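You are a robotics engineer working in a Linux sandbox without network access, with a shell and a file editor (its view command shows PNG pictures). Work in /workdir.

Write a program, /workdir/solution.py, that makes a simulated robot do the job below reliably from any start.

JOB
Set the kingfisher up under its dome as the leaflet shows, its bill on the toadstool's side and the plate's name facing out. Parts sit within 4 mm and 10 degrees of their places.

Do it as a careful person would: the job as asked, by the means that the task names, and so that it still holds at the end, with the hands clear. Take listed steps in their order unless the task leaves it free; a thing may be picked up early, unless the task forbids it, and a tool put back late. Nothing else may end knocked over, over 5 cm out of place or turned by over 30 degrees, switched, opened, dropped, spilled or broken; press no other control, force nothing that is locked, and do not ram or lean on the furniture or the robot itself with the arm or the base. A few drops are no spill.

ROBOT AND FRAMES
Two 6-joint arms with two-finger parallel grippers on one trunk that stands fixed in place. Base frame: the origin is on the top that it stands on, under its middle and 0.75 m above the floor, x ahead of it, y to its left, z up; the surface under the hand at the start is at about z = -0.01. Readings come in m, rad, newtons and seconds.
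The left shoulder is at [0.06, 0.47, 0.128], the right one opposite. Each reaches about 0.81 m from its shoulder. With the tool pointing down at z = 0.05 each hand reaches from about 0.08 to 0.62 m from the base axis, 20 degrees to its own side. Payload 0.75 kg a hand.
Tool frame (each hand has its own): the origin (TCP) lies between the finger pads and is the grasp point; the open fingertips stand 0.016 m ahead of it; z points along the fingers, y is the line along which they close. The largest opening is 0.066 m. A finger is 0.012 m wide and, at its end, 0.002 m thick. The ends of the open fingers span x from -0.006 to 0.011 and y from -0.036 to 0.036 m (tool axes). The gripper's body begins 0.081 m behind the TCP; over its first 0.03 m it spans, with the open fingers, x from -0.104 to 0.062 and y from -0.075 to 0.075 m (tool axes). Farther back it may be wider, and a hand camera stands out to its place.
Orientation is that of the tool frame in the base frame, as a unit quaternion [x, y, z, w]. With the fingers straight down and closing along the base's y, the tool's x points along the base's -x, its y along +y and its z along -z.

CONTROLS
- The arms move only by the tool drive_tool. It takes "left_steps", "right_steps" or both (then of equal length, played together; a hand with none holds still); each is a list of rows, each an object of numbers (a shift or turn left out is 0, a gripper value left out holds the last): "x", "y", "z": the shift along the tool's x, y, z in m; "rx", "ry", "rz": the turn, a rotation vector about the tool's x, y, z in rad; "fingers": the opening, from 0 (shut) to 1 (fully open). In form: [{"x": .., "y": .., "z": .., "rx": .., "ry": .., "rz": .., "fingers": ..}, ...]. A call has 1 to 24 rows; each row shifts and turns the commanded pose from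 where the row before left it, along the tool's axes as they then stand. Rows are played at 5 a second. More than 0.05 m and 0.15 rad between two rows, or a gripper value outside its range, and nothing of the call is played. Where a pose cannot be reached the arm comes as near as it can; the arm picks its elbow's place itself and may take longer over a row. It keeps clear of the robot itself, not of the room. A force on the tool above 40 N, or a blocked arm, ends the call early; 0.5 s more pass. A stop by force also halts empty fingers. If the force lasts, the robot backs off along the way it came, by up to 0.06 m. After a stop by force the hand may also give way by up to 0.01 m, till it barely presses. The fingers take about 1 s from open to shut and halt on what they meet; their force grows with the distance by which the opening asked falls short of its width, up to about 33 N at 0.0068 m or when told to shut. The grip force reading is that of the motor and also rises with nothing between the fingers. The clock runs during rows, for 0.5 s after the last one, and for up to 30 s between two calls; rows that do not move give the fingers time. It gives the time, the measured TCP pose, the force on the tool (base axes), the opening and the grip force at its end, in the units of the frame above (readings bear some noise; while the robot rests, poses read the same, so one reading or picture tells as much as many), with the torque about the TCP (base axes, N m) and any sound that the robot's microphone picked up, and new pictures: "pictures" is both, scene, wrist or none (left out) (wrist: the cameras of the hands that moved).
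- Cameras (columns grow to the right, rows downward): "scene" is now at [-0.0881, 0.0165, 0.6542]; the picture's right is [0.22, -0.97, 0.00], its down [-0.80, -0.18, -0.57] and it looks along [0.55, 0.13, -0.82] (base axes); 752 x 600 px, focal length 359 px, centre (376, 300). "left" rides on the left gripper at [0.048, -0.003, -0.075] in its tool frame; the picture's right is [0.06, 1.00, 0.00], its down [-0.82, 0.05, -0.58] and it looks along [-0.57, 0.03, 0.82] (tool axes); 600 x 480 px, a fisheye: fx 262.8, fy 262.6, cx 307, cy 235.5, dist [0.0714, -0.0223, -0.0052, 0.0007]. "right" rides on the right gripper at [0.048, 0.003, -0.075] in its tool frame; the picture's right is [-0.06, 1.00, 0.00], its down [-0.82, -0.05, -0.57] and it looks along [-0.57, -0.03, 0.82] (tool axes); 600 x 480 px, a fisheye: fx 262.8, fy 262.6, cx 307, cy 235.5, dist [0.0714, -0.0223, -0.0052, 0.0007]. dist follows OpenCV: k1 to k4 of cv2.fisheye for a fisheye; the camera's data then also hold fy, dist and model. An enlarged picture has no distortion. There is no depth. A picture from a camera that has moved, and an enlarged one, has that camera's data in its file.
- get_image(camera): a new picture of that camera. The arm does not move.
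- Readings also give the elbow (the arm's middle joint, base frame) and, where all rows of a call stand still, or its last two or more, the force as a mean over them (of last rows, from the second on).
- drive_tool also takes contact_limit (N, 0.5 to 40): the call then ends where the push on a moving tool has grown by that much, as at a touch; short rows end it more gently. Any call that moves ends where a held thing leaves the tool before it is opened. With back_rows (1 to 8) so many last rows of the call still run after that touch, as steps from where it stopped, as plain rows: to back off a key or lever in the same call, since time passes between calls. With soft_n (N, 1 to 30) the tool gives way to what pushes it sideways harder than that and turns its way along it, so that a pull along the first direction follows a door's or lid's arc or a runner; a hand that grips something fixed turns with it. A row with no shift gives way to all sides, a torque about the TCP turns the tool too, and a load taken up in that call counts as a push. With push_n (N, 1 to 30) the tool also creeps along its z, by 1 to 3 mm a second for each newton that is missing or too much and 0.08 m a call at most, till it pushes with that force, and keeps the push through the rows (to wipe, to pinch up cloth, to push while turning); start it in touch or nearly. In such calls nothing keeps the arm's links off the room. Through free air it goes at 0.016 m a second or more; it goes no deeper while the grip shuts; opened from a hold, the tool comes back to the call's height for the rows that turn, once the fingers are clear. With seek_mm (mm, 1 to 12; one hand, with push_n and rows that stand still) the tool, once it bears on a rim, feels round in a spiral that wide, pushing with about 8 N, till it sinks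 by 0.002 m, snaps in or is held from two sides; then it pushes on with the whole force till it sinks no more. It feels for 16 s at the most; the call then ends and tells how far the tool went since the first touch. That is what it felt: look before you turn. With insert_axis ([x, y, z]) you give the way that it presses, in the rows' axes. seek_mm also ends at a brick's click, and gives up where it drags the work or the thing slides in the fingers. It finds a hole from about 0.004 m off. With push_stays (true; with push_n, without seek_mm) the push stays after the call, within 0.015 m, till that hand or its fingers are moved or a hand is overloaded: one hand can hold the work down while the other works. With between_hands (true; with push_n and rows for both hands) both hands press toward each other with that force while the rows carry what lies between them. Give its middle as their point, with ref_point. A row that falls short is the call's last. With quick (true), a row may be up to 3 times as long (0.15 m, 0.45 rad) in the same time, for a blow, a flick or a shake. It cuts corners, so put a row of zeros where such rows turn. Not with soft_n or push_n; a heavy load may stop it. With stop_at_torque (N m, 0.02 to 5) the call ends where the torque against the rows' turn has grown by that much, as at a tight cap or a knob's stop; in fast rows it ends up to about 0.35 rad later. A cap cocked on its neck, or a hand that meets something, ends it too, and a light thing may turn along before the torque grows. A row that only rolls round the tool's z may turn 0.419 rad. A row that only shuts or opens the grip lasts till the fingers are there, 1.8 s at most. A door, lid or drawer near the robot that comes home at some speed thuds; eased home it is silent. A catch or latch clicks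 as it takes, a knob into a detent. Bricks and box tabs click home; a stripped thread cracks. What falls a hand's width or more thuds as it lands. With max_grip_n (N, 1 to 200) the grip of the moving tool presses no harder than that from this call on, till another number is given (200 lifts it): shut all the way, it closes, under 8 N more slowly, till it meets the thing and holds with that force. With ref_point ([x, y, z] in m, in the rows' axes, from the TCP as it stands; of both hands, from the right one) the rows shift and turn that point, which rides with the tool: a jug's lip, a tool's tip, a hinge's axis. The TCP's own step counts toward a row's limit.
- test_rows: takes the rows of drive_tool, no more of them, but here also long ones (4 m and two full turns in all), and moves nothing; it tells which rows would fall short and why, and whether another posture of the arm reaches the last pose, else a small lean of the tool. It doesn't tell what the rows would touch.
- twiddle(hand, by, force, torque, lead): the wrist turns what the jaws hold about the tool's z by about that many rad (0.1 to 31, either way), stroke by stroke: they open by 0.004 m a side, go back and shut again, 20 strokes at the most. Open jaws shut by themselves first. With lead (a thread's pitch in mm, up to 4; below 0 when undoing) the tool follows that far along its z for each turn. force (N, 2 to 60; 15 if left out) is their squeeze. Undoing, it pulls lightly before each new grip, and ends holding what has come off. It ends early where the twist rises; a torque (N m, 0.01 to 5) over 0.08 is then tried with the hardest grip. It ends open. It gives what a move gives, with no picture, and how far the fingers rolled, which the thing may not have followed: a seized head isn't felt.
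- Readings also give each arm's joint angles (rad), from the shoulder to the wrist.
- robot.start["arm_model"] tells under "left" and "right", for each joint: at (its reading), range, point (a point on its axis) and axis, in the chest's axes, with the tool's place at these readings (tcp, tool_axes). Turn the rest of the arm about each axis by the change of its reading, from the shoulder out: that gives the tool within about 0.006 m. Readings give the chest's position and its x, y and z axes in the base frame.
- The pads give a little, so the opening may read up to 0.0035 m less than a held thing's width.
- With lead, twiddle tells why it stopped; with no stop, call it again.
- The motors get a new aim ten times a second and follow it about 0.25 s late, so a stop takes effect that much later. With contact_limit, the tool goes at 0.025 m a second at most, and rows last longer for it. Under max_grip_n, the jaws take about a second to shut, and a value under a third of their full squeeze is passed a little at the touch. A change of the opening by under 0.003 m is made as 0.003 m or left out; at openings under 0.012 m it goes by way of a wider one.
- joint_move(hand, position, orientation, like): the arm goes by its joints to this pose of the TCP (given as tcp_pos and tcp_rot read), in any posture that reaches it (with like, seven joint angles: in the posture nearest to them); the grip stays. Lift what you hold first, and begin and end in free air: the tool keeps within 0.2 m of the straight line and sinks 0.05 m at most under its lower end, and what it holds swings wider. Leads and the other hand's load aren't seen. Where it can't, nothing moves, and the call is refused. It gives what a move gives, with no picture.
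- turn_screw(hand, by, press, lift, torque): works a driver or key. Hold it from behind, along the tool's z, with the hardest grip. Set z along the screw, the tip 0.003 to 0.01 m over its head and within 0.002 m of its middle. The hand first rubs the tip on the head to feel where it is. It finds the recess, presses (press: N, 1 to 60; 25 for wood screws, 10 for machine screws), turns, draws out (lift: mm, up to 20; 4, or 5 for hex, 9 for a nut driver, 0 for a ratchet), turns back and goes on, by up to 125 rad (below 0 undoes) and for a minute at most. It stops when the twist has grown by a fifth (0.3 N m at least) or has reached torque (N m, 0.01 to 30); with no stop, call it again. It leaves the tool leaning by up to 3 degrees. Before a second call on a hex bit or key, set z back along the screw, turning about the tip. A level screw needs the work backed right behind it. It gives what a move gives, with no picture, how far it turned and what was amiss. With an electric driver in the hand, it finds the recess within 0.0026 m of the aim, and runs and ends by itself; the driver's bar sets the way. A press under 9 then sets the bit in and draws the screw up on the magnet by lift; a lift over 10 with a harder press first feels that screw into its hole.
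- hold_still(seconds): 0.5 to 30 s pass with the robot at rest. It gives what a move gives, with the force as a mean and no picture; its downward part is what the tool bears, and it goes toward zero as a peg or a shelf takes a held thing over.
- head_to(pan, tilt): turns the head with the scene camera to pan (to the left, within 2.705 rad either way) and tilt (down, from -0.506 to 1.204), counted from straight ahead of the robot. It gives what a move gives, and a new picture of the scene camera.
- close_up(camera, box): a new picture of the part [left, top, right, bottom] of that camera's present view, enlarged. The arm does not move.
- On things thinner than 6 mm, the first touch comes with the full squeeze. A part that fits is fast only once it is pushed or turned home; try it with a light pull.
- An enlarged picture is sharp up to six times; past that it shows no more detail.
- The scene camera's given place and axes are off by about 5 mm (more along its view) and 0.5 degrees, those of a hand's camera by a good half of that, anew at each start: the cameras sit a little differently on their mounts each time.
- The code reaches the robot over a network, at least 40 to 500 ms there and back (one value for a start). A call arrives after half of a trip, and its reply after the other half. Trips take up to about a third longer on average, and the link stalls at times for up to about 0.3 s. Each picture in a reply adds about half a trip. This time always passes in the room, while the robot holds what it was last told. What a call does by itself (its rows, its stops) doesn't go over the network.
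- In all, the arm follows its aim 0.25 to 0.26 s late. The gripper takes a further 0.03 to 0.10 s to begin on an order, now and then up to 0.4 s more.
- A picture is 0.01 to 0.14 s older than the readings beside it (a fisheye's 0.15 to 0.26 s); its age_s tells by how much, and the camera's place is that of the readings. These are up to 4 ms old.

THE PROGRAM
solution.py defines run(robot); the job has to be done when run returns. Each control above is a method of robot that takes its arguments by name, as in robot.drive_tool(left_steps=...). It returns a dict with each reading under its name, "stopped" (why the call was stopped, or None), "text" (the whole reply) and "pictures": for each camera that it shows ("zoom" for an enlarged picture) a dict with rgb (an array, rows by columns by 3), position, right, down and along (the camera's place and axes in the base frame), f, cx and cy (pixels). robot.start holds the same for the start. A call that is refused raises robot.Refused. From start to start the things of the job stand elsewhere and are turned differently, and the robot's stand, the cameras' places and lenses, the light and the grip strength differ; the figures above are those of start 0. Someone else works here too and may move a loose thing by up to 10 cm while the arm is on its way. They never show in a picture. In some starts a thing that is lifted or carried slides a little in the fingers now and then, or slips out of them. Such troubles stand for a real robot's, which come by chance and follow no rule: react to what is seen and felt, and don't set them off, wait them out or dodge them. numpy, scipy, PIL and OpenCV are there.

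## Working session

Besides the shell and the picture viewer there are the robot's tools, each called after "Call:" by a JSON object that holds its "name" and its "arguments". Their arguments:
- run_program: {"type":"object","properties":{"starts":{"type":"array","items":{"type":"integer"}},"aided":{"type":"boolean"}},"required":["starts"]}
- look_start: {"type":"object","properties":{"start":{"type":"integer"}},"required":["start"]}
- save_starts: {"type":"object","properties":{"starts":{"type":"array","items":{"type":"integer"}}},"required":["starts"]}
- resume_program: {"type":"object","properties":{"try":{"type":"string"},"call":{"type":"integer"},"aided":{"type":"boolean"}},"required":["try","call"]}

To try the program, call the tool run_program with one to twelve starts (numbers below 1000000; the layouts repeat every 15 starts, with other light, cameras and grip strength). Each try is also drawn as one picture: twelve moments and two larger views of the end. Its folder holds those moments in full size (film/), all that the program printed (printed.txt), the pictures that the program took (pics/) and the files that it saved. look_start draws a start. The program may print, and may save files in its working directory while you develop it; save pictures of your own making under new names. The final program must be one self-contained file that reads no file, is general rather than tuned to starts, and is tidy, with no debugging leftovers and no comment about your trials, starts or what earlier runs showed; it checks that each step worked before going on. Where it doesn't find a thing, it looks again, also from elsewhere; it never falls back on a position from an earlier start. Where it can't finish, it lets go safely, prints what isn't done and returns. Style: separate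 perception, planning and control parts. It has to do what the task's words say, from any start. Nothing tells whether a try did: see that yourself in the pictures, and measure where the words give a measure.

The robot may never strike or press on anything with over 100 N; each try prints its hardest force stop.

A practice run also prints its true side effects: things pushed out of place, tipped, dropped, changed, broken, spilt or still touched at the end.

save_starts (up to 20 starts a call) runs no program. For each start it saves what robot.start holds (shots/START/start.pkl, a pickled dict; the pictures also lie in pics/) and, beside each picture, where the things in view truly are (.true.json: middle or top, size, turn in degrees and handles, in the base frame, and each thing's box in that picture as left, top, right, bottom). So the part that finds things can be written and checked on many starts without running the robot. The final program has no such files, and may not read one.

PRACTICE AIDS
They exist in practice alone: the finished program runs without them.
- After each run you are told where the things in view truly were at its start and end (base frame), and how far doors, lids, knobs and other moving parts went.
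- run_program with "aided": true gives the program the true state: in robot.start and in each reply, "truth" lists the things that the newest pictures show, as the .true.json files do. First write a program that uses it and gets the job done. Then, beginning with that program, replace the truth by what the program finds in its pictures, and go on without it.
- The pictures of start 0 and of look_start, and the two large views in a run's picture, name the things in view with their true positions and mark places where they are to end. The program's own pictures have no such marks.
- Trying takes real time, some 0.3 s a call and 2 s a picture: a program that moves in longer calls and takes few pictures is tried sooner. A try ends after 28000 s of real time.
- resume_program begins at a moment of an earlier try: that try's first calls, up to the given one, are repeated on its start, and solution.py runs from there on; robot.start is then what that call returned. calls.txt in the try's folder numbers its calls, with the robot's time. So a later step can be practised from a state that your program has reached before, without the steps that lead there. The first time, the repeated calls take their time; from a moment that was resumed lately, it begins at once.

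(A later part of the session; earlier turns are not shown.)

```bash
cd /workdir && cat src/30_track.py src/35_search.py
```

```text
# ----------------------------------------------------------------------------
# Perception: fitting shapes to the edges in pictures
# ----------------------------------------------------------------------------

def tones(rgb):
    """Log brightness, log red/green and log blue/green."""
    logs = np.log(np.asarray(rgb, np.float32) + 10)
    return np.stack([logs.mean(-1), logs[..., 0] - logs[..., 1], logs[..., 2] - logs[..., 1]], -1)


def likeness(tone, limits):
    """1 for a tone within a colour's limits, falling to 0 outside them."""
    outside = np.maximum(np.maximum(limits[..., 0] - tone, tone - limits[..., 1]), 0)
    return np.exp(-0.5 * ((outside / TONE_TOLERANCE) ** 2).sum(-1))


class Body:
    """Something with a pose: a thing with a shape, or a camera without one.

    The pose of a body that rides on another is given in that one's frame.
    """

    def __init__(self, name, shape, pose, rides_on=None):
        self.name, self.shape, self.local, self.rides_on = name, shape, pose, rides_on

    @property
    def pose(self):
        return self.local if self.rides_on is None else self.rides_on.pose @ self.local

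    @pose.setter
    def pose(self, pose):
        self.local = pose if self.rides_on is None else inverse(self.rides_on.pose) @ pose

    def ride_on(self, carrier):
        pose, self.rides_on = self.pose, carrier
        self.pose = pose

    def chain(self):
        """The body and all that carries it."""
        return [self] + ([] if self.rides_on is None else self.rides_on.chain())


class View:
    """A picture without distortion, and the body of the camera that took it."""

    def __init__(self, picture, camera, gains=1.0):
        self.rgb = np.asarray(picture["rgb"], np.float32) * np.float32(gains)
        self.smooth = cv2.GaussianBlur(self.rgb, (0, 0), 0.7)
        self.f = picture["f"]
        self.centre = np.array([picture["cx"], picture["cy"]]) - 0.5
        self.size = np.array(self.rgb.shape[1::-1])
        self.camera = camera

    def project(self, points):
        local = apply(inverse(self.camera.pose), points)
        return self.centre + self.f * local[..., :2] / np.maximum(local[..., 2:], 1e-4)

    def holds(self, pixels, border=0):
        return ((pixels >= border) & (pixels <= self.size - 1 - border)).all(-1)

    def on_level(self, pixels, z):
        """The points at height z that the pixels show."""
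        pixels, pose = np.asarray(pixels, float), self.camera.pose
        rays = np.concatenate([(pixels - self.centre) / self.f, np.ones_like(pixels[..., :1])], -1)
        rays = rays @ pose[:3, :3].T
        return pose[:3, 3] + rays * (z - pose[2, 3]) / np.minimum(rays[..., 2:], -1e-3)

    def colours_at(self, pixels):
        flat = pixels.reshape(len(pixels), -1, 2).astype(np.float32)
        found = cv2.remap(self.smooth, flat, None, cv2.INTER_LINEAR, borderMode=cv2.BORDER_REPLICATE)
        return found.reshape(pixels.shape[:-1] + (3,))

    def mask(self, colour):
        return (likeness(tones(self.smooth), np.array(COLOURS[colour])) > 0.7).astype(np.uint8)


class Trace:
    """The edge points of one body that a view should show, and the picture's edges near them."""

    SPACING = 5

    def __init__(self, view, body, others):
        self.view, self.body = view, body
        pose, eye = body.pose, view.camera.pose[:3, 3]
        found = [edges.seen_from(apply(inverse(pose), eye)) for edges in body.shape.traced]
        group = np.concatenate([np.full(len(f[0]), i) for i, f in enumerate(found)])
        points, tangents, outward, outline = (np.concatenate(column) for column in zip(*found))
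        pixels = view.project(apply(pose, points))
        keep = np.flatnonzero(view.holds(pixels, 5))
        cells = np.c_[pixels[keep] // self.SPACING, group[keep]] @ [1, 1e3, 1e6]
        keep = keep[np.unique(cells, return_index=True)[1]]
        hidden, blends = self._sight(eye, apply(pose, points[keep]), group[keep], others)
        hidden |= blends & body.shape.ragged
        keep = keep[~hidden]
        self.points, self.pixels, self.group = points[keep], pixels[keep], group[keep]
        self.contrasts = outline[keep] & ~blends[~hidden] & (not body.shape.clear)
        along = unit(view.project(apply(pose, self.points + 1e-4 * tangents[keep])) - self.pixels)
        out = view.project(apply(pose, self.points + 1e-4 * unit(outward[keep]))) - self.pixels
        normals = np.c_[along[:, 1], -along[:, 0]]
        self.normals = normals * np.where((normals * out).sum(1) < 0, -1, 1)[:, None]

    def _sight(self, eye, points, group, others):
        """Which points are hidden, and which lie before a background of their own colour."""
        traced = self.body.shape.traced
        colours = np.array([edges.colour for edges in traced])[group]
        reach, rays = length(points - eye), unit(points - eye)
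        hidden, blends = np.zeros(len(points), bool), np.zeros(len(points), bool)
        behind = np.full(len(points), np.inf)
        for body in [self.body] + [other for other in others if other is not self.body]:
            if body.shape.clear or body is self.view.camera.rides_on:
                continue
            own, back = body is self.body, inverse(body.pose)
            local_eye, local_rays = apply(back, eye), rays @ back[:3, :3].T
            for solid in body.shape.solids:
                entry, leave = solid.stretch(local_eye, local_rays,
                                             -0.03 * MM if own else body.shape.margin)
                hit = entry < leave
                slack = np.where(own & (colours == "hole"), 8 * MM, 0.05 * MM)
                hidden |= hit & (entry < reach - slack)
                nearest = hit & (entry < behind)
                behind[nearest] = entry[nearest]
                blends[nearest] = colours[nearest] == solid.colour
        return hidden, blends

    def search(self, reach):
        """Find the likeliest edges within `reach` pixels across each point."""
        steps = np.arange(-reach - 5, reach + 6)
        along = self.normals[:, ::-1] * [1, -1]
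        grid = (self.pixels[:, None, None] + steps[:, None, None] * self.normals[:, None, None]
                + np.linspace(-3, 3, 5)[:, None] * along[:, None, None])
        profile = self.view.colours_at(grid).mean(2)
        level = uniform_filter1d(profile.mean(-1), 9, axis=1) + 20
        jump = length(np.gradient(profile, axis=1))
        limits = np.array([COLOURS[edges.colour] for edges in self.body.shape.traced])[self.group]
        own = likeness(tones(uniform_filter1d(profile, 3, axis=1)), limits[:, None])
        band = np.array([isinstance(edges, GlassRim) for edges in self.body.shape.traced])[self.group]
        if band.any():
            jump[band] = self._paleness(profile[band])
            own[band] = np.roll(own[band], -3, axis=1)
        before, middle, after = jump[:, 4:-6], jump[:, 5:-5], jump[:, 6:-4]
        strength = (middle / level[:, 5:-5]) ** 2
        faint = 0.015 if self.body.shape.clear else 0.04
        score = strength / (strength + faint ** 2) * (0.03 + 0.97 * own[:, 2:-8])
        score *= 1 - 0.7 * self.contrasts[:, None] * own[:, 8:-2]
        score *= (middle >= before) & (middle > after) & self.view.holds(grid[:, 5:-5, 2], 2)
        best = np.argsort(-score, axis=1)[:, :5]
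        fraction = 0.5 * (before - after) / np.minimum(before - 2 * middle + after, -1e-6)
        self.offsets = np.take_along_axis(steps[5:-5] + np.clip(fraction, -0.5, 0.5), best, 1)
        self.scores = np.take_along_axis(score, best, 1)

    def _paleness(self, profile):
        """By how much a band as wide as the dome's rim is paler than both its sides."""
        depth = length(self.body.pose[:3, 3] - self.view.camera.pose[:3, 3])
        half = int(np.clip(0.5 * GlassRim.WIDTH * self.view.f / depth + 2, 2, 5))
        pale = gaussian_filter1d(profile @ (-0.2, 0.3, 0.7), 0.3 * half, axis=1)
        inner, outer = np.roll(pale, half, axis=1), np.roll(pale, -half, axis=1)
        return np.maximum(pale - (inner + outer) / 2 - 0.35 * abs(inner - outer), 0)

    def pulls(self, blur):
        """How far each point is drawn along its normal (pixels), and with what weight."""
        moved = self.view.project(apply(self.body.pose, self.points)) - self.pixels
        gaps = self.offsets - (moved * self.normals).sum(1)[:, None]
        votes = self.scores ** 2 * np.exp(-0.5 * (gaps / blur) ** 2)
        total = votes.sum(1)
        return (votes * gaps).sum(1) / (total + 1e-12), total / (total + 0.08)

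    def slopes(self, free):
        """How each point moves along its normal as each free body shifts and turns."""
        camera, points = self.view.camera.pose, apply(self.body.pose, self.points)
        local = apply(inverse(camera), points)
        depth = np.maximum(local[:, 2:], 1e-3)
        push = np.c_[self.normals, -(self.normals * local[:, :2] / depth).sum(1)]
        push = (push * self.view.f / depth) @ camera[:3, :3].T
        columns = []
        for body in free:
            sign = int(body in self.body.chain()) - int(body in self.view.camera.chain())
            columns.append(sign * np.c_[push, np.cross(points - body.pose[:3, 3], push)])
        return np.hstack(columns)


class Belief:
    """How far a body may be from its present pose: shift in mm and turn in degrees.

    They count along the axes of `frame` (given in the body's own) and about its origin.
    """

    def __init__(self, body, shift, turn, frame=np.eye(4)):
        self.body, self.expected, self.frame = body, body.local.copy(), frame
        self.spread = np.r_[np.broadcast_to(shift, 3) * MM, np.broadcast_to(turn, 3) * DEG]

    def terms(self):
        """The scaled deviation from the expected pose, and its slopes."""
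        error = difference(inverse(self.expected @ self.frame) @ self.body.local @ self.frame, np.eye(4))
        pose = self.body.pose
        frame = pose @ self.frame
        axes, arm = frame[:3, :3].T, frame[:3, 3] - pose[:3, 3]
        slopes = np.block([[axes, np.cross(arm, axes)], [np.zeros((3, 3)), axes]])
        return error / self.spread, slopes / self.spread[:, None]


def fit(views, traced, others, beliefs, reaches=(16, 8, 4, 3)):
    """Move the bodies of `beliefs` till the edges of `traced` lie on those in the views.

    `others` only hide things. Returns the traces of the last pass.
    """
    free = [belief.body for belief in beliefs]
    traces = []
    for reach in reaches:
        traces = [Trace(view, body, traced + others) for view in views for body in traced]
        traces = [trace for trace in traces if len(trace.points)]
        for trace in traces:
            trace.search(reach)
        for blur in np.geomspace(0.6 * reach, max(0.2 * reach, 0.8), 6 if free else 0):
            normal, right = np.zeros((6 * len(free),) * 2), np.zeros(6 * len(free))
            for trace in traces:
                pull, weight = trace.pulls(blur)
                slopes = trace.slopes(free)
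                weighted = slopes.T * weight / (0.5 + blur) ** 2
                normal += weighted @ slopes
                right += weighted @ pull
            for i, belief in enumerate(beliefs):
                error, slopes = belief.terms()
                block = slice(6 * i, 6 * i + 6)
                normal[block, block] += slopes.T @ slopes
                right[block] -= slopes.T @ error
            steps = np.linalg.solve(normal, right).reshape(-1, 6)
            for body, step in sorted(zip(free, steps), key=lambda pair: -len(pair[0].chain())):
                body.pose = nudged(body.pose, step[:3], step[3:])
    return traces


def support(traces, body, view=None, blur=1.5):
    """The share of a body's expected edge points that the pictures confirm."""
    weights = [trace.pulls(blur)[1] for trace in traces
               if trace.body is body and view in (None, trace.view)]
    return sum(w.sum() for w in weights) / (sum(len(w) for w in weights) + 8)


# ----------------------------------------------------------------------------
# Perception: searching for things whose place is not known
# ----------------------------------------------------------------------------

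def grid(*axes):
    return np.stack(np.meshgrid(*axes, indexing="ij"), -1)


def span(limit, step):
    return np.arange(-round(limit / step), round(limit / step) + 1) * step


def moves_in(frame, x=(0,), y=(0,), z=(0,), rx=(0,), ry=(0,), rz=(0,)):
    """Every combination of these shifts (mm) and turns (degrees) in a frame, as poses."""
    combined = grid(x, y, z, rx, ry, rz).reshape(-1, 6)
    moves = np.tile(np.eye(4), (len(combined), 1, 1))
    moves[:, :3, :3] = Rotation.from_rotvec(combined[:, 3:] * DEG).as_matrix()
    moves[:, :3, 3] = combined[:, :3] * MM
    return frame @ moves @ inverse(frame)


def sample(image, pixels):
    return cv2.remap(image, pixels.astype(np.float32), None, cv2.INTER_LINEAR)


class EdgeMap:
    """How strongly, and in which direction, edges run near each pixel of a view."""

    def __init__(self, view, spread):
        self.view = view
        level = cv2.blur(view.smooth.mean(-1), (9, 9))[..., None] + 20
        down, right = np.array(np.gradient(view.smooth, axis=(0, 1))) / level
        tensor = np.dstack([(right * right - down * down).sum(-1), 2 * (right * down).sum(-1)])
        energy = (right * right + down * down).sum(-1)
        tensor, energy = (cv2.GaussianBlur(image, (0, 0), spread) for image in (tensor, energy))
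        self.field = tensor / (energy + 2 * np.percentile(energy, 25) + 1e-5)[..., None]

    def best(self, trace, moves, count=1, group=None):
        """The moves that lay a trace (or one of its edge groups) on edges best, with their scores."""
        chosen = np.flatnonzero((trace.group == group) | (group is None))
        chosen = chosen[::1 + len(chosen) // 150]
        if len(chosen) < 10:
            return []
        points, (x, y) = apply(trace.body.pose, trace.points[chosen]), trace.normals[chosen].T
        pixels = self.view.project(points @ moves[:, :3, :3].transpose(0, 2, 1) + moves[:, None, :3, 3])
        found = sample(self.field, pixels)
        agreement = (found * np.c_[x * x - y * y, 2 * x * y]).sum(-1)
        scores, matches = np.maximum(4 * agreement - 3 * length(found), 0).mean(1), []
        for _ in range(count):
            at = scores.argmax()
            matches.append((moves[at], scores[at]))
            scores[length(pixels[:, ::8] - pixels[at, ::8]).mean(1) < 8] = -1
        return matches


class TopView:
    """A view of the table, redrawn from above as if everything lay at one height."""

    CELL = 4 * MM

    def __init__(self, view, level):
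        self.places = grid(np.arange(-0.15, 0.85, self.CELL), np.arange(-0.6, 0.7, self.CELL), [level])[:, :, 0]
        self.tones = tones(sample(view.smooth, view.project(self.places)))

    def matches(self, pattern, radius, yaws, count=1):
        """The best poses, each with its score, of a pattern: x and y in mm to weights by colour."""
        steps = span(radius, self.CELL) / MM
        around = grid(steps, steps, [0])[:, :, 0]
        shares = {colour: likeness(self.tones, np.array(COLOURS[colour])).astype(np.float32)
                  for colour in pattern(steps, steps)}
        scores = []
        for yaw in yaws:
            local = apply(upright((0, 0, 0), -yaw), around)
            weights = pattern(local[..., 0], local[..., 1])
            total = sum(np.maximum(weight, 0).sum() for weight in weights.values())
            scores.append(sum(cv2.filter2D(shares[colour], -1, np.float32(weight / total))
                              for colour, weight in weights.items()))
        best, turn, found = np.max(scores, 0), np.argmax(scores, 0), []
        for _ in range(count):
            at = np.unravel_index(best.argmax(), best.shape)
            found.append((upright(self.places[at], yaws[turn[at]]), best[at]))
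            best[length(self.places - self.places[at]) < 0.06] = -1
        return found


def plinth_pattern(x, y):
    radius = np.hypot(x, y)
    return {"moss": 1.0 * (radius < 60), "ebony": 1.0 * (abs(radius - 77) < 12) - 0.5 * (radius < 60)}


def block_pattern(half_length, half_width):
    def pattern(x, y):
        beyond = np.maximum(abs(x) - half_length, abs(y) - half_width)
        return {"wood": 1.0 * (beyond < 4) - (abs(beyond - 16) < 8)}
    return pattern


def leaflet_pattern(x, y):
    """The lower edge of the printed face, with the table before it."""
    before = (abs(x) < 210) * (abs(y + 22) < 18)
    beside = (abs(abs(x) - 240) < 20) * (abs(y - 15) < 20)
    return {"paper": 1.0 * (abs(x) < 205) * (abs(y - 22) < 18) - before - 3.0 * beside, "table": 0.5 * before}


def search_dome(view, dome, level, others):
    """The likeliest place of the dome on the table, and its score."""
    edges, found = EdgeMap(view, 0.8), [(dome.pose, 0.0)]
    moves = moves_in(np.eye(4), span(50, 2), span(50, 2))
    table = view.mask("table").astype(np.float32)
    for centre in grid(np.arange(0, 0.65, 0.1), np.arange(-0.4, 0.55, 0.1), [level]).reshape(-1, 3):
        trace = Trace(view, Body(dome.name, dome.shape, pose_of(centre)), others)
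        for move, score in edges.best(trace, moves):
            pose = move @ pose_of(centre)
            on_table = sample(table, view.project(apply(pose, ring(55, 0)[None] * MM))).mean()
            found.append((pose, score * min(2 * on_table, len(trace.points) / 60, 1)))
    return max(found, key=lambda match: match[1])
```

```bash
cd /workdir && cat src/40_eyes.py src/50_chain.py src/60_arm.py
```

```text
# ----------------------------------------------------------------------------
# Perception: the cameras, and where the hand truly is
# ----------------------------------------------------------------------------

def camera_pose(picture):
    axes = np.c_[picture["right"], picture["down"], picture["along"]]
    return pose_of(picture["position"], Rotation.from_matrix(axes).as_rotvec())


def tool_pose(readings, side):
    return pose_of(readings[side + "_tcp_pos"], Rotation.from_quat(readings[side + "_tcp_rot"]).as_rotvec())


class Camera(Body):
    """One of the robot's cameras. Its colours are balanced on the table's green."""

    def __init__(self, robot, name, rides_on=None):
        self.robot, self.lens = robot, robot.start["pictures"][name]
        super().__init__(name, None, camera_pose(self.lens))
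        self.ride_on(rides_on)
        self.size = np.array(self.lens["rgb"].shape[1::-1])
        rgb = cv2.blur(np.asarray(self.lens["rgb"], np.float32), (5, 5)).reshape(-1, 3)
        tone = tones(rgb)
        green = (tone[:, 0] > 3.9) & (abs(tone[:, 1] + 0.08) < 0.1) & (abs(tone[:, 2] + 0.32) < 0.13)
        self.gains = TABLE_RGB / np.median(rgb[green], axis=0) if green.sum() > 2000 else 1.0

    def pixels(self, points):
        """Where points lie in the camera's whole picture."""
        lens, local = self.lens, apply(inverse(self.pose), points)
        angle = np.minimum(np.arctan2(length(local[:, :2]), local[:, 2]), 1.0)
        if lens.get("model") == "fisheye":
            radius = angle * np.polyval([*lens["dist"][::-1], 1], angle ** 2)
        else:
            radius = np.tan(angle)
        return unit(local[:, :2]) * lens["f"] * radius[:, None] + (lens["cx"], lens["cy"])

    def view_of(self, points, border=8):
        """A new, enlarged picture of the region round the points."""
        pixels = self.pixels(points)
        low = np.clip(pixels.min(0) - border, 0, self.size - 40)
        high = np.clip(pixels.max(0) + border, low + 40, self.size)
        reply = self.robot.close_up(camera=self.name, box=[int(v) for v in (*low, *high)])
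        return View(reply["pictures"]["zoom"], self, self.gains)

    def whole_view(self):
        return View(self.robot.get_image(camera=self.name)["pictures"][self.name], self, self.gains)


class Hand(Body):
    """A gripper and its arm. Its pose is the true one: the motors' reading, corrected by sight."""

    def __init__(self, robot, side):
        self.reading = Body("reading", None, tool_pose(robot.start, side))
        super().__init__(side, hand_shape(), np.eye(4), self.reading)
        self.chain_model = Chain(robot.start["arm_model"][side], robot.start["chest position"])
        self.camera = Camera(robot, side, self)
        self.fingers = [Body("finger", finger_shape(sign), np.eye(4), self) for sign in (1, -1)]
        self.links = [Body("upper arm", link_shape(25, (0, 330)), np.eye(4)),
                      Body("forearm", link_shape(32, (-30, 325)), np.eye(4))]
        self.joints = np.zeros(6)
        self.opening = 0.0
        self.note(robot.start)

    def note(self, readings):
        self.reading.pose = tool_pose(readings, self.name)
        self.joints = self.chain_model.joints(self.reading.pose, self.joints)
        self.opening = readings[self.name + "_opening"]
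        for finger, sign in zip(self.fingers, (1, -1)):
            finger.local = pose_of((0, sign * self.opening / 2, 0))
        for link, pose in zip(self.links, self.chain_model.links(self.joints)):
            link.pose = pose

    def bodies(self):
        return [self] + self.fingers + self.links


# ----------------------------------------------------------------------------
# Planning: the arm's kinematics
# ----------------------------------------------------------------------------

class Chain:
    """A six-joint arm: waist, shoulder (from upright), elbow, roll, pitch and spin."""

    def __init__(self, model, chest):
        points = np.array(model["point"]) + chest
        self.shoulder = points[1]
        upper, fore = points[3] - points[1], points[5] - points[3]
        self.upper, self.fore = length(upper), length(fore)
        self.hand = length(np.array(model["tcp"]) + chest - points[5])
        crank = model["at"][3] - np.arccos(unit(upper) @ unit(fore))
        self.limits = np.delete(model["range"], 2, 0) + np.c_[[0, crank, -crank, 0, 0, 0]]

    def links(self, joints):
        """The poses of the upper arm, the forearm and the tool, each with z along the link."""
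        upper = upright(self.shoulder, joints[0]) @ pose_of(turn=(0, joints[1], 0))
        fore = upper @ pose_of(UP * self.upper, (0, joints[2], 0))
        wrist = fore @ pose_of(UP * self.fore, Rotation.from_euler("ZYZ", joints[3:]).as_rotvec())
        return upper, fore, wrist @ pose_of(UP * self.hand)

    def tool(self, joints):
        return self.links(joints)[2]

    def joints(self, tool, near=np.zeros(6)):
        """The elbow-up posture for a pose; out of reach the arm is stretched toward it."""
        x, y, z = tool[:3, 3] - self.hand * tool[:3, 2] - self.shoulder
        cosine = (x * x + y * y + z * z - self.upper ** 2 - self.fore ** 2) / (2 * self.upper * self.fore)
        elbow = np.arccos(np.clip(cosine, -1, 1))
        shoulder = np.arctan2(np.hypot(x, y), z) - np.arctan2(self.fore * np.sin(elbow),
                                                              self.upper + self.fore * np.cos(elbow))
        waist = np.arctan2(y, x)
        wrist = Rotation.from_euler("ZY", [waist, shoulder + elbow]).as_matrix().T @ tool[:3, :3]
        postures = [np.array([waist, shoulder, elbow,
                              np.arctan2(side * wrist[1, 2], side * wrist[0, 2]),
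                              side * np.arccos(np.clip(wrist[2, 2], -1, 1)),
                              np.arctan2(side * wrist[2, 1], -side * wrist[2, 0])]) for side in (1, -1)]
        return min(postures, key=lambda posture: abs(posture[3] - near[3]))

    def ease(self, joints):
        """How far (rad) a posture is from the joints' ends and from a stretched arm."""
        return min((joints - self.limits[:, 0]).min(), (self.limits[:, 1] - joints).min(),
                   joints[2] - 0.3)


# ----------------------------------------------------------------------------
# Control: moving a soft arm exactly
# ----------------------------------------------------------------------------

FULL_OPENING = 0.066


class Stopped(Failure):
    """The robot ended a move early."""


class Arm:
    """Drives one hand. Each joint's command leads it by what its friction takes."""

    def __init__(self, robot, hand):
        self.robot, self.hand, self.chain = robot, hand, hand.chain_model
        self.command = hand.reading.pose.copy()

    def _play(self, poses, opening=None, rests=1, **options):
        """Send commanded poses as rows, then let the arm come to rest."""
        rows = []
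        for pose in list(poses) + [poses[-1] if len(poses) else self.command] * rests:
            step = difference(inverse(self.command) @ pose, np.eye(4))
            rows.append(dict(zip(("x", "y", "z", "rx", "ry", "rz"), map(float, step))))
            self.command = pose
        if opening is not None:
            rows[0]["fingers"] = float(np.clip(opening / FULL_OPENING, 0, 1))
        for first in range(0, len(rows), 24):
            reply = self.robot.drive_tool(**{self.hand.name + "_steps": rows[first:first + 24]}, **options)
            self.hand.note(reply)
            self.reply = reply  # DEV
            if reply["stopped"]:
                self.command = self.chain.tool(self.hand.joints + self._friction(self.hand.joints)[0])
                raise Stopped(reply["stopped"])

    def _friction(self, joints):
        """The middle and the half width (rad) of the band in which a command moves no joint."""
        reach = self.chain.upper * np.sin(joints[1]) + self.chain.fore * np.sin(joints[1] + joints[2])
        return (np.array([0, 6 - 66 * reach, -5, 0, -2, 0]) / 1000,
                np.array([2.8, 6 + 33 * reach, 8.5, 3.5, 5, 3]) / 1000)

    def _commands(self, postures):
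        """Commanded poses that bring the arm through these postures."""
        at = self.hand.joints.copy()
        lead = self.chain.joints(self.command, at) - at - self._friction(at)[0]
        poses = []
        for posture in postures:
            middle, half = self._friction(posture)
            moves = abs(posture - at) > 0.0012
            way = np.sign(posture - at)
            lead = np.where(moves, way * np.clip(way * lead, 0.85 * half, 1.5 * half + 0.012), lead)
            at = np.where(moves, posture, at)
            poses.append(self.chain.tool(at + middle + lead))
        return poses

    def posture_for(self, pose):
        """The joint readings at which the hand truly has this pose."""
        return self.chain.joints(pose @ inverse(self.hand.local), self.hand.joints)

    def swing(self, postures, opening=None, stride=0.03):
        """Go through postures, joint by joint, in rows of about `stride`."""
        path = [self.hand.joints]
        for posture in postures:
            start = path[-1]
            tools = [self.chain.tool(q) for q in np.linspace(start, posture, 9)]
            steps = np.array([difference(b, a) for a, b in zip(tools, tools[1:])])
            count = 8 * max(length(steps[:, :3]).max(), length(steps[:, 3:]).max() * 0.28) / stride
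            path += list(np.linspace(start, posture, int(count) + 2)[1:])
        self._play([self.chain.tool(q + self._friction(q)[0]) for q in path[1:]], opening, rests=2)

    def move(self, pose, stride=0.006, opening=None):
        """Go straight to a true pose of the hand."""
        start = self.hand.pose
        way = difference(pose, start)
        count = int(max(length(way[:3]), length(way[3:]) * 0.25) / stride) + 2
        postures = [self.posture_for(nudged(start, way[:3] * k, way[3:] * k))
                    for k in np.arange(1, count + 1) / count]
        if min(map(self.chain.ease, postures)) < -0.1:
            raise Failure("the place is out of reach")
        self._play(self._commands(postures), opening)

    def settle(self, pose, point=(0, 0, 0), within=0.5 * MM, tries=4, stride=0.006):
        """Move, and correct till a point of the tool frame is where it should be."""
        for _ in range(tries):
            self.move(pose, stride)
            miss = apply(self.hand.pose, point) - apply(pose, point)
            log("    settle", miss / MM, difference(self.hand.pose, pose)[3:] / DEG, level=2)  # DEV
            if length(miss * (1, 1, 0.5)) < within:
                break

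    def reset(self, pose):
        """Go to a pose in free air by the joints, so that the command is known exactly."""
        reply = self.robot.joint_move(hand=self.hand.name, position=pose[:3, 3].tolist(),
                                      orientation=Rotation.from_matrix(pose[:3, :3]).as_quat().tolist())
        self.command = pose
        self.hand.note(reply)

    def open(self, opening):
        self._play([], opening, rests=3)

    def grip(self, force):
        self._play([], 0.0, rests=6, max_grip_n=force)
```

```bash
cd /workdir && cat dev/base.py dev/build.py dev/devlog.py dev/draw.py dev/exlib.py; echo ------; cat tmp/fd.py
```

```text
import glob,json,pickle,os,sys
sys.path.insert(0,'/workdir/dev')
from mont import mont
from build import source
open('/workdir/tmp/_all.py','w').write(source());exec(compile(source(),'/workdir/tmp/_all.py','exec'))
def log(*a,level=1): print(*a)
def snap(*a): pass
np.set_printoptions(suppress=True,precision=2,linewidth=200)
def loadpic(p):
    p=p.replace('.png','');j=json.load(open(p+'.json'));j['rgb']=cv2.imread(p+'.png')[...,::-1].copy();return j
def campose(j):
    T=np.eye(4);T[:3,:3]=Rotation.from_matrix(np.c_[j['right'],j['down'],j['along']]).as_matrix();T[:3,3]=j['position'];return T
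def loadview(p):
    j=loadpic(p);v=View(j,Body('cam',None,campose(j)));v.given=campose(j);v.path=p;return v
exec(open('/workdir/dev/draw.py').read())
def d6(a,b=np.eye(4)): d=difference(a,b);return np.r_[d[:3]/MM,d[3:]/DEG]
def loadsnap(p):
    d=pickle.load(open(glob.glob(p)[0],'rb'));vs=[]
    for v in d['views']:
        v['rgb']=cv2.imdecode(v['jpg'],1);vs.append(View(v,Body(v['name'],None,v['pose'])))
    return vs,d['bodies']
def raw(v,g=1): return np.clip(v.rgb[...,::-1]*g,0,255).astype(np.uint8)
import glob,re,sys
def source(dev=True):
    s=''.join(open(f).read() for f in sorted(glob.glob('/workdir/src/*.py')))
    s=re.sub(r'\{\{\w+=([-\d.]+)\}\}',r'\1',s)
    if not dev: return ''.join(l for l in s.splitlines(True) if not l.rstrip().endswith('# DEV')).rstrip()+'\n'
    return s+'\n'+open('/workdir/dev/draw.py').read()+open('/workdir/dev/devlog.py').read()
if __name__=='__main__':
    a=sys.argv[1:]
    if a==['final']: s=source(False)
    else: s=source()+''.join(open(f).read() for f in a)+'\n_run=run\ndef run(robot): _run(Spy(robot))\n'
    open('/workdir/solution.py','w').write(s);compile(s,'solution.py','exec')
import pickle as _pk, os as _os, time as _time
np.set_printoptions(suppress=True, precision=1, linewidth=220)
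_LOG = None
def log(*a, level=1):
    global _LOG
    if _LOG is None: _LOG = open('log.txt', 'w')
    print(('' if level == 1 else '~') + f'[{_ST["n"]} {_ST["t"]:.0f}s]', *[f'{x:.2f}' if isinstance(x, float) else x for x in a], file=_LOG, flush=True)
_ST = dict(n=0, t=0.0, snap=0, truth=None)
class Spy:
    def __init__(s, robot): s._r = robot; s.start = robot.start; s.Refused = robot.Refused
    def __getattr__(s, name):
        def f(**k):
            _ST['n'] += 1
            r = getattr(s._r, name)(**k)
            _ST['t'] = r.get('t', _ST['t'])
            if r.get('truth'): _ST['truth'] = r['truth']
            extra = {a: b for a, b in r.items() if not a.startswith(('left_', 'right_', 'chest', 'head', 'left joints', 'right joints')) and a not in ('text', 't', 'pictures', 'truth') and 'times;' not in a and b is not None}
            if extra: log('REPLY', name, extra)
            return r
        return f
def snap(tag, views, traces, bodies=()):
    _os.makedirs('snap', exist_ok=True)
    n = f'snap/{_ST["n"]:04d}_{tag.replace(" ", "_")}'
    ims = [draw(v, traces) for v in views]
    cv2.imwrite(n + '.jpg', np.hstack([cv2.resize(i, (int(i.shape[1] * 600 / i.shape[0]), 600)) for i in ims]), [1, 88])
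    _pk.dump(dict(views=[dict(jpg=cv2.imencode('.jpg', np.clip(v.rgb, 0, 255).astype(np.uint8), [1, 97, cv2.IMWRITE_JPEG_SAMPLING_FACTOR, cv2.IMWRITE_JPEG_SAMPLING_FACTOR_444])[1], f=v.f, cx=v.centre[0] + .5, cy=v.centre[1] + .5, pose=v.camera.pose, name=v.camera.name) for v in views],
                  bodies=[(b.name, b.pose) for b in bodies]), open(n + '.pkl', 'wb'))
def d6(a, b=np.eye(4)): d = difference(a, b); return np.r_[d[:3] / MM, d[3:] / DEG]
def draw(view,traces,scale=1,crop=None,gain=1.0):
    im=np.clip(255*(view.rgb[...,::-1]*gain/255)**0.8,0,255).astype(np.uint8)
    im=cv2.resize(im,None,fx=scale,fy=scale,interpolation=cv2.INTER_CUBIC)
    for t in traces:
        if t.view is not view: continue
        px=view.project(apply(t.body.pose,t.points));w=t.pulls(1.5)[1] if hasattr(t,'scores') else np.ones(len(px))
        for p,k in zip(px,w):
            x,y=((p+0.5)*scale-0.5).astype(int)
            if 0<=x<im.shape[1]-1 and 0<=y<im.shape[0]-1: im[y:y+2,x:x+2]=(255,255,0) if k>0.4 else (255,0,255)
    if crop is not None: im=im[int(crop[1]*scale):int(crop[3]*scale),int(crop[0]*scale):int(crop[2]*scale)]
    return im
import numpy as np, pickle, os
from scipy.spatial.transform import Rotation as Rot
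def T_(R,p):
    T=np.eye(4);T[:3,:3]=R;T[:3,3]=p;return T
def pose(r,h): return T_(Rot.from_quat(r[h+'_tcp_rot']).as_matrix(),r[h+'_tcp_pos'])
def tool(p,yaw,tilt):
    # yaw: heading the camera looks along (deg); tilt: lean of fingers toward the heading
    R=Rot.from_euler('z',yaw,degrees=True)*Rot.from_euler('y',180-tilt,degrees=True)
    return T_(R.as_matrix(),p)
class Ex:
    def __init__(s,robot):
        s.r=robot;s.last=robot.start;s.cmd={h:pose(robot.start,h) for h in('left','right')};s.log=[];s.n=0
    def call(s,name,**k):
        r=getattr(s.r,name)(**k);s.n+=1
        if 'left_tcp_pos' in r: s.last=r
        s.log.append((s.n,name,k,{a:b for a,b in r.items() if a!='pictures'},{h:c.copy() for h,c in s.cmd.items()}))
        return r
    def err(s,h):
        M=pose(s.last,h);C=s.cmd[h]
        return np.round((M[:3,3]-C[:3,3])*1000,1),np.round(np.degrees(Rot.from_matrix(M[:3,:3]@C[:3,:3].T).as_rotvec()),2)
    def go(s,h,T,f=None,step=0.03,still=0,**k):
        A=s.cmd[h];d=T[:3,3]-A[:3,3];w=Rot.from_matrix(A[:3,:3].T@T[:3,:3]).as_rotvec()
        n=int(max(1,np.ceil(np.linalg.norm(d)/step),np.ceil(np.linalg.norm(w)/0.13)))
        rows=[]
        for i in range(n):
            R=A[:3,:3]@Rot.from_rotvec(w*i/n).as_matrix()
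            row=dict(zip(('x','y','z','rx','ry','rz'),map(float,np.r_[R.T@d/n,w/n])))
            if f is not None: row['fingers']=f
            rows.append(row)
        rows+=[{'x':0.}]*still
        s.cmd[h]=T.copy()
        for i in range(0,len(rows),24):
            r=s.call('drive_tool',**{h+'_steps':rows[i:i+24]},**k)
        print(s.n,h[0],np.round(T[:3,3]*1000,1),*s.err(h),r[h+'_contact_force'],r[h+'_opening'],r['stopped'] or '')
        return r
    def shift(s,h,d,**k):
        T=s.cmd[h].copy();T[:3,3]+=d;return s.go(h,T,**k)
    def jm(s,h,T,**k):
        r=s.call('joint_move',hand=h,position=[float(v) for v in T[:3,3]],orientation=[float(v) for v in Rot.from_matrix(T[:3,:3]).as_quat()],**k)
        s.cmd[h]=T.copy();print(s.n,'jm',*s.err(h),r[h+'_joint angles'],r['stopped']);return r
    def zoom_scene(s,p,half=63):
        c=s.r.start['pictures']['scene'];d=np.array(p)-c['position'];z=d@c['along']
        u=c['cx']+c['f']*(d@c['right'])/z;v=c['cy']+c['f']*(d@c['down'])/z
        return s.call('close_up',camera='scene',box=[int(max(0,u-half)),int(max(0,v-half*.8)),int(min(752,u+half)),int(min(600,v+half*.8))])
    def save(s): pickle.dump(s.log,open('log.pkl','wb'))
------
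import sys,time;sys.path.insert(0,'dev')
from pm import *
obs=[];bel=[];V=[];parts=[];tags='h80 h35 at l30 o130 o60 o20 end'.split();H0=[]
P.update(k_r0=9,k_z0=174,k_r1=13.7,k_z1=178,k_r2=13.7,k_z2=185,k_r3=10,d_ri=66.3,d_rz=0)
for tag in tags:
    vs,b=loadsnap(f'runs/008_start0/snap/*dome_{tag}.pkl');B=mkbodies(b[1:]);vs=vs[:2]
    hand=[o for o in B if o.name=='left'][0];vs[0].camera.ride_on(hand);H0.append(hand.pose)
    for o in B:
        if o.name=='finger': o.ride_on(hand)
    d=pbody('dome',upright(dict(l30=(.249,-.12,.012),o130=(.334,.105,.141),o60=(.338,.102,.069),o20=(.338,.106,.024),end=(.339,.109,.017)).get(tag,(.246,-.123,-.01))+np.array([.0035,.0055,-.005 if tag[0] in 'oe' else -.0068]),0))
    tab=tag in('h80','h35','at');host=[] if tab or tag=='l30' else [B[0]]
    if host: fit(vs[1:],host,B,[Belief(host[0],(2,2,.05),(.05,.05,2))],(6,3))
    fit(vs[1:],[d],B,[Belief(d,(3,3,.1),(.3,.3,.01) if tab else (2,2,.01),pose_of(UP*.095))],(16,8,4))
    t0=time.time();E=EdgeMap(vs[0],1.5);K=hand.camera.pose.copy();K[:3,3]=apply(d.pose,UP*.181);res=[];h0=hand.pose
    for m,s in E.best(Trace(vs[0],d,B),moves_in(K,span(20,.7),span(20,.7),span(12,4)),3,1):
        hand.pose=inverse(m)@h0
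        for m2,s2 in E.best(Trace(vs[0],d,B),moves_in(K,z=span(3,1.5),rx=span(7,.35),ry=span(7,.35)),2): res.append((s,s2,inverse(m2)@hand.pose))
    print(tag,np.array([r[:2] for r in res]).ravel(),round(time.time()-t0,1));hand.pose=max(res,key=lambda r:r[0]+r[1])[2]
    bel+=[Belief(hand,3,1),Belief(d,(3,3,.05),(.3,.3,.01) if tab else (2,2,.01))]
    for v in vs: obs.append((v,[d],B));V.append(v)
    parts.append((d,hand))
ks=keys_of('dome');tr=shapefit(obs,bel,P,ks,(6,5,4,3,3),sig=1.5);writeback(ks)
for i,(p,h) in enumerate(parts): print(np.array([support(tr,p,v) for v in V[2*i:2*i+2]]),d6(p.pose),d6(inverse(h.pose)@p.pose@pose_of(UP*.181))[:3],d6(h.local,H0[i]))
mont([cv2.resize(draw(V[i],tr,gain=1.2),(600,600)) for i in (0,2,4,8,12,14,13,15)],4,450)
```

```bash
cd /workdir && cat dev/pm.py; echo -----; cat dev/exp3.py; echo ----; cat tmp/det.py
```

```text
from base import *
import base,re
SRC='/workdir/src/25_models.py'
_t=open(SRC).read()
P={}
for k,v in re.findall(r'\{\{(\w+)=([-\d.]+)\}\}',_t): P.setdefault(k,float(v))
_ns=dict(vars(base));exec(re.sub(r'\{\{(\w+)=([-\d.]+)\}\}',r"_P['\1']",_t),_ns)
def maker(name):
    def mk(p): _ns['_P']=p;return _ns[name+'_shape']()
    return mk
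MK={n:maker(n) for n in ('stump','bulrush','toadstool','bird','plate','dome')}
def keys_of(name):
    used=[]
    class Spy(dict):
        def __getitem__(s,k):
            if k not in used: used.append(k)
            return P[k]
    MK[name](Spy());return used
def writeback(keys):
    t=open(SRC).read()
    open(SRC,'w').write(re.sub(r'\{\{(\w+)=([-\d.]+)\}\}',lambda m:'{{%s=%g}}'%(m[1],round(P[m[1]],1)+0) if m[1] in keys else m[0],t))
def pbody(name,pose,on=None):
    b=Body(name,MK[name](P),pose,on);b.make=MK[name];return b
SH=dict(plinth=plinth_shape(),gblock=block_shape(85,25),bblock=block_shape(105,30),left=hand_shape(),right=hand_shape())
SH['upper arm']=link_shape(25,(0,330));SH['forearm']=link_shape(32,(-30,325));FS=[finger_shape(1),finger_shape(-1)]
def mkbodies(bl):
    out=[];f=0
    for n,p in bl:
        if n=='finger': out.append(Body(n,FS[f%2],p));f+=1
        elif n in MK: out.append(Body(n,SH.setdefault(n,None) or SH.update({n:MK[n](P)}) or SH[n],p))
        else: out.append(Body(n,SH[n],p))
    return out
def ortho(v,pose,x0,x1,y0,y1,s,plane='xy',z=0,grid=10,gamma=0.6):
    X,Y=np.meshgrid(np.arange(x0,x1,1/s),np.arange(y1,y0,-1/s));Z=np.full_like(X,z)
    Pn=dict(xy=(X,Y,Z),xz=(X,Z,Y),yz=(Z,X,Y))[plane]
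    px=v.project(apply(pose,np.stack(Pn,-1)*MM)).astype(np.float32)
    im=cv2.remap(v.rgb,px,None,cv2.INTER_CUBIC);im=(255*(np.clip(im,0,255)/255)**gamma).astype(np.uint8)[...,::-1].copy()
    if grid:
        for x in range(int(np.ceil(x0/grid))*grid,int(x1),grid):
            cv2.putText(im,str(x),(int((x-x0)*s)-6,im.shape[0]-3),0,0.33,(255,255,255))
            for y in range(int(np.ceil(y0/grid))*grid,int(y1),grid):
                cv2.drawMarker(im,(int(round((x-x0)*s)),int(round((y1-y)*s))),(255,255,0),0,3)
                if x-grid<x0: cv2.putText(im,str(y),(0,int((y1-y)*s)+3),0,0.33,(255,255,255))
    return im
from scipy.spatial import cKDTree
_oi=Edges.__init__
def _ni(self,starts,ends,*a):
    _oi(self,starts,ends,*a)
    spans=ends-starts;spacing=max(0.5*MM,np.ptp(starts,axis=0).max()/80);counts=np.ceil(length(spans)/spacing).astype(int)
    e=np.repeat(np.arange(len(spans)),counts);self._s=starts[e];self._e=ends[e];self._t=np.concatenate([(np.arange(n)+.5)/n for n in counts])
Edges.__init__=_ni
def corners_of(sh): return [s.corners for s in sh.solids if s.colour]+[h.corners for h in sh.holes]
def shapefit(obs,beliefs,P,keys,reaches,sig=2.0):
    """obs: list of (view, traced, others); bodies with .make are parametric"""
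    free=[b.body for b in beliefs];P0=dict(P)
    bodies={id(b):b for _,t,o in obs for b in t+o}.values()
    for reach in reaches:
        D={}
        for mk in {b.make for b in bodies if hasattr(b,'make')}:
            sh=mk(P);c0=corners_of(sh);used=set()
            class Spy(dict):
                def __getitem__(s,k): used.add(k);return P[k]
            mk(Spy())
            D[mk]=(sh,c0,{k:[(a-b)/0.01 for a,b in zip(corners_of(mk({**P,k:P[k]+0.01})),c0)] for k in keys if k in used})
        for b in bodies:
            if hasattr(b,'make'): b.shape=D[b.make][0]
        trs=[Trace(v,b,t+o) for v,t,o in obs for b in t];trs=[t for t in trs if len(t.points)]
        for t in trs:
            t.search(reach);t.dp=np.zeros((len(t.points),3,len(keys)))
            if hasattr(t.body,'make'):
                sh,c0,dc=D[t.body.make]
                for g in np.unique(t.group):
                    m=t.group==g;E=sh.traced[g];i=cKDTree(E.points).query(t.points[m])[1];kd=cKDTree(c0[g])
                    a=kd.query(E._s[i])[1];b=kd.query(E._e[i])[1];tt=E._t[i][:,None]
                    for k in dc: t.dp[m,:,keys.index(k)]=dc[k][g][a]*(1-tt)+dc[k][g][b]*tt
        n=6*len(free)
        for blur in np.geomspace(0.6*reach,max(0.2*reach,0.8),8):
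            N=np.zeros((n+len(keys),)*2);r=np.zeros(n+len(keys))
            for t in trs:
                pull,w=t.pulls(blur);fr=[i for i,b in enumerate(free) if b in t.body.chain() or b in t.view.camera.chain()]
                cam=t.view.camera;ro=cam.rides_on;cam.ride_on(None);own=t.slopes([t.body])[:,:3]@t.body.pose[:3,:3];cam.ride_on(ro)
                if cam in t.body.chain():
                    own=t.slopes([t.body])[:,:3]@t.body.pose[:3,:3]
                S=np.einsum('ni,nik->nk',own,t.dp)
                if fr: S=np.c_[t.slopes([free[i] for i in fr]),S]
                ix=np.array([6*i+j for i in fr for j in range(6)]+list(range(n,n+len(keys))),int)
                W=S.T*w/(0.5+blur)**2;N[np.ix_(ix,ix)]+=W@S;r[ix]+=W@pull
            for i,b in enumerate(beliefs):
                e,S=b.terms();s=slice(6*i,6*i+6);N[s,s]+=S.T@S;r[s]-=S.T@e
            for i,k in enumerate(keys): N[n+i,n+i]+=1/sig**2;r[n+i]-=(P[k]-P0[k])/sig**2
            x=np.linalg.solve(N,r)
            for b,s in sorted(zip(free,x[:n].reshape(-1,6)),key=lambda p:-len(p[0].chain())): b.pose=nudged(b.pose,s[:3],s[3:])
            for i,k in enumerate(keys): P[k]+=x[n+i]
            for t in trs: t.points=t.points+t.dp@x[n:]
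    sd=np.sqrt(np.diag(np.linalg.inv(N)))[n:]
    print(', '.join(f'{k}={P[k]:.2f}'+('?' if s>0.3 else '') for k,s in zip(keys,sd)))
    return trs
-----
PAD=np.array([2.5,0,9])*MM
def grasp(point,heading,tilt):
    T=upright(np.array(point)*MM,heading*DEG)@pose_of(turn=(0,np.pi-tilt*DEG,0));return T@pose_of(-PAD)
def run(robot):
    scene=Camera(robot,'scene');hand=Hand(robot,'left');arm=Arm(robot,hand)
    rh=Hand(robot,'right');ra=Arm(robot,rh)
    arm.reset(grasp((320,540,250),0,-15))
    v=hand.camera.view_of(apply(hand.pose,np.array([(0,-45,25),(0,45,25),(0,0,-30)])*MM))
    tr=fit([v],hand.fingers,[],[Belief(hand.camera,3,.2)],(40,20,10,5,3));log('fingers',support(tr,hand.fingers[0]),hand.camera.local[:3,3]/MM);snap('f',[v],tr)
    pl=Body('plinth',plinth_shape(),upright([.335,.099,.02],-94*DEG));g=Body('gblock',block_shape(85,25),upright([.306,.312,.014],-109*DEG));b=Body('bblock',block_shape(105,30),upright([.156,.271,.014],-101*DEG))
    mk=lambda n,s,x,h:Body(n,s,pose_of((x*MM,0,0)),h)
    st,bi,pt=mk('stump',stump_shape(),-75,b),mk('bird',bird_shape(),0,b),mk('plate',plate_shape(),75,b)
    r1,r2,td=mk('bulrush',bulrush_shape(),-60,g),mk('bulrush',bulrush_shape(),0,g),mk('toadstool',toadstool_shape(),60,g)
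    bi.local=pose_of((0,0,0),(0,-4*DEG,0))
    ALL=[pl,g,b,st,bi,pt,r1,r2,td]+hand.bodies()
    for h in (pl,g,b):
        v=scene.view_of(apply(h.pose,h.shape.corners));tr=fit([v],[h],ALL,[Belief(h,10,(.5,.5,3))],(40,20,10,5,3));log(h.name,support(tr,h),d6(h.pose))
    def look(host,part,tag,wide=False,extra=[]):
        pts=np.vstack([apply(part.pose,part.shape.corners),apply(host.pose,host.shape.corners)])
        vs=[hand.camera.view_of(pts,15),scene.view_of(pts)]
        fit(vs[1:],[host],ALL,[Belief(host,(3,3,.1),(.05,.05,2))],(12,6,3))
        fit(vs[:1],[host],ALL,[Belief(hand,8,3)],(50,25,12,6) if wide else (16,8))
        tr=fit(vs,[host,part]+extra,ALL,[Belief(hand,3,1),Belief(part,2,3)]+[Belief(e,.3,1) for e in extra],(12,6,4,3))
        log(part.name,tag,'sup',np.array([support(tr,x,v) for x in (host,part) for v in vs])*100,'part',d6(inverse(host.pose)@part.pose),'inhand',d6(inverse(hand.pose)@part.pose@G),'corr',d6(hand.local),'open',hand.opening/MM,arm.reply['left_contact_force'])
        snap(part.name+'_'+tag,vs,tr,ALL)
    def goto(T,op=None):
        a=hand.pose.copy();a[2,3]=max(a[2,3],.24);c=T.copy();c[2,3]=max(c[2,3],.24)
        arm.move(a,0.025);arm.swing([arm.posture_for(c)],op);arm.move(T,0.025)
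    back=lambda d:pose_of((0,0,-d*MM))
    def tru(n):
        return [(t['centre'],t['tilt'],t['yaw']) for t in (_ST['truth'] or []) if n in t['name']]
    import traceback
    def plate():
        part,pnt,hd,tilt,w,seat,F=pt,(0,0,11),90,30,46,(0,-78.5,-7),15
        host=part.rides_on
        goto(part.pose@G@back(50),.066);look(host,part,'hover',True)
        arm.settle(part.pose@G@back(20),tries=1);look(host,part,'near')
        arm.settle(part.pose@G,tries=2)
        arm.grip(F);look(host,part,'grip');part.ride_on(hand);P0=hand.pose
        arm.move(raised(P0,.025),.003);look(host,part,'lift30')
        tgt=lambda h:pl.pose@pose_of(np.array(seat)*MM)@pose_of(UP*h*MM)@inverse(part.local)
        goto(tgt(40));look(pl,part,'over',True)
        for h in (16,11,4,0):
            arm.settle(tgt(h),apply(part.local,(0,0,-9*MM)),tries=3 if h>9 else 1,stride=.003);look(pl,part,f'h{h}')
        part.ride_on(pl);arm.open(hand.opening+.012)
        arm.move(hand.pose@back(45));look(pl,part,'back')
    def dome():
        dm=Body('dome',dome_shape(),upright((.246,-.123,-.01),0))
        def vw(tag,kn=False):
            pts=apply(dm.pose,dm.shape.corners)
            vs=[hand.camera.view_of(pts,20),scene.view_of(pts,15)]
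            if kn: vs.append(scene.view_of(apply(dm.pose,dm.shape.solids[1].corners),40))
            snap('dome_'+tag,vs,fit(vs,[dm],ALL,[],(3,)),[dm]+ALL);log(tag,d6(dm.pose),tru('dome'),hand.opening/MM,arm.reply['left_contact_force'],d6(hand.reading.pose,arm.command))
        Gd=grasp((0,0,181),122,-45)
        arm.move(raised(hand.pose,.15),.03)
        arm.swing([arm.posture_for(raised(dm.pose@Gd@back(80),.03))],.066);vw('h80',True)
        arm.settle(dm.pose@Gd@back(35),tries=2);vw('h35',True)
        v=scene.view_of(apply(hand.pose,np.array([(0,-60,30),(0,60,30),(0,-60,-70),(0,60,-70)])*MM),10)
        tr=fit([v],hand.fingers,ALL,[Belief(hand,8,1.5)],(30,15,8,4));snap('fs',[v],tr,ALL);log('corr',d6(hand.local))
        arm.settle(dm.pose@Gd,tries=2);vw('at',True)
        arm.grip(200);vw('grip',True);dm.ride_on(hand);P0=hand.pose
        arm.move(raised(P0,.03),.003);vw('l30')
        arm.move(raised(nudged(P0,(0,.03,0)),.15),.01);vw('l150')
        tgt=lambda h:upright(pl.pose[:3,3]+UP*(h-7)*MM,20*DEG)@inverse(dm.local)
        arm.move(tgt(130),.01);vw('o130')
        for h in (60,20,10):
            arm.settle(tgt(h),tries=2);vw(f'o{h}')
        arm.move(tgt(0),.002);vw('o0');arm.open(.06);arm.move(hand.pose@back(60));vw('end');arm.move(raised(hand.pose,.06),.02)
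        arm.swing([arm.posture_for(grasp((300,400,280),0,0))])
    def bird():
        part=bi;host=b
        goto(part.pose@G@back(40),.045);look(host,part,'hover',True)
        arm.settle(part.pose@G,tries=2);look(host,part,'at');arm.settle(part.pose@G)
        arm.grip(15);part.ride_on(hand);P0=hand.pose;log(hand.opening/MM)
        arm.move(raised(P0,.03),.003);look(host,part,'lift30')
        def zz(tag,cam,pts):
            v=cam.view_of(pts,10);tr=fit([v],[bi],ALL,[],(3,));snap(tag,[v],tr,ALL)
        feet=lambda:apply(bi.pose,np.array(list(itertools.product((-14,14),(-14,14),(-20,15))))*MM)
        body=lambda:apply(bi.pose,bi.shape.corners)
        zz('wf',hand.camera,feet())
        arm.move(raised(hand.pose,.2),.02)
        B=upright((.27,-.06,.26),-75*DEG);arm.move(B@inverse(bi.local),.02)
        B=upright((.27,-.09,.18),-75*DEG);arm.move(B@inverse(bi.local),.02)
        zz('w',hand.camera,body());zz('wf',hand.camera,feet());zz('s',scene,body())
        for hd,tl in ((100,75),(60,75),(20,70),(5,60),(15,35),(130,60),(165,40)):
            R=grasp((0,0,0),hd,tl);R[:3,3]=B[:3,3]+UP*.02-R[:3,:3]@np.array([-.035,0,.085])
            try: ra.reset(R@back(50));ra.move(R,.02)
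            except Exception as e: log('no',hd,tl,e);continue
            zz('r',rh.camera,body());ra.move(R@back(50),.02)
    for f,G in ((plate,grasp((0,0,11),90,30)),(dome,np.eye(4)),(bird,grasp((-19,0,57),0,28))):
        try: f()
        except Exception: log(traceback.format_exc())
----
import sys,time;sys.path.insert(0,'dev')
from base import *
class R: pass
for n in sorted(map(int,os.listdir('shots'))):
    r=R();r.start=pickle.load(open(f'shots/{n}/start.pkl','rb'));T={t['name']:t for f in glob.glob(f'shots/{n}/pics/*.true.json') for t in json.load(open(f))['things']}
    cam=Camera(r,'scene');v=View(r.start['pictures']['scene'],cam,cam.gains);t0=time.time();o=f'{n:3d}'
    def rep(nm,ms,mod=360,off=0):
        if nm not in T: return f' | ------- {ms[0][1]:.2f} {ms[1][1]:.2f}'
        t=T[nm];p,s=ms[0];e=(apply(p,(0,off,0))-t['centre'])[:2]/MM
        return f' | {length(e):3.0f} {(yaw_of(p)/DEG-t["yaw"]+mod/2)%mod-mod/2:3.0f} {s:.2f} {ms[1][1]:.2f}'
    o+=rep('mossy plinth',TopView(v,.015).matches(plinth_pattern,.095,[0],2),1)
    tv=TopView(v,.002)
    o+=rep('bird block',tv.matches(block_pattern(105,30),.14,np.arange(0,180,5)*DEG,2),180)+rep('groundwork block',tv.matches(block_pattern(85,25),.14,np.arange(0,180,5)*DEG,2),180)
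    o+=rep('kingfisher leaflet',TopView(v,-.01).matches(leaflet_pattern,.27,np.arange(0,360,4)*DEG,2),off=.096)
    t1=time.time();ms=search_dome(v,Body('d',dome_shape(),np.eye(4)),-.01,[]);ms=[ms,ms]
    print(o+rep('knobbed dome',ms,1),f'{t1-t0:.1f} {time.time()-t1:.1f}')
```

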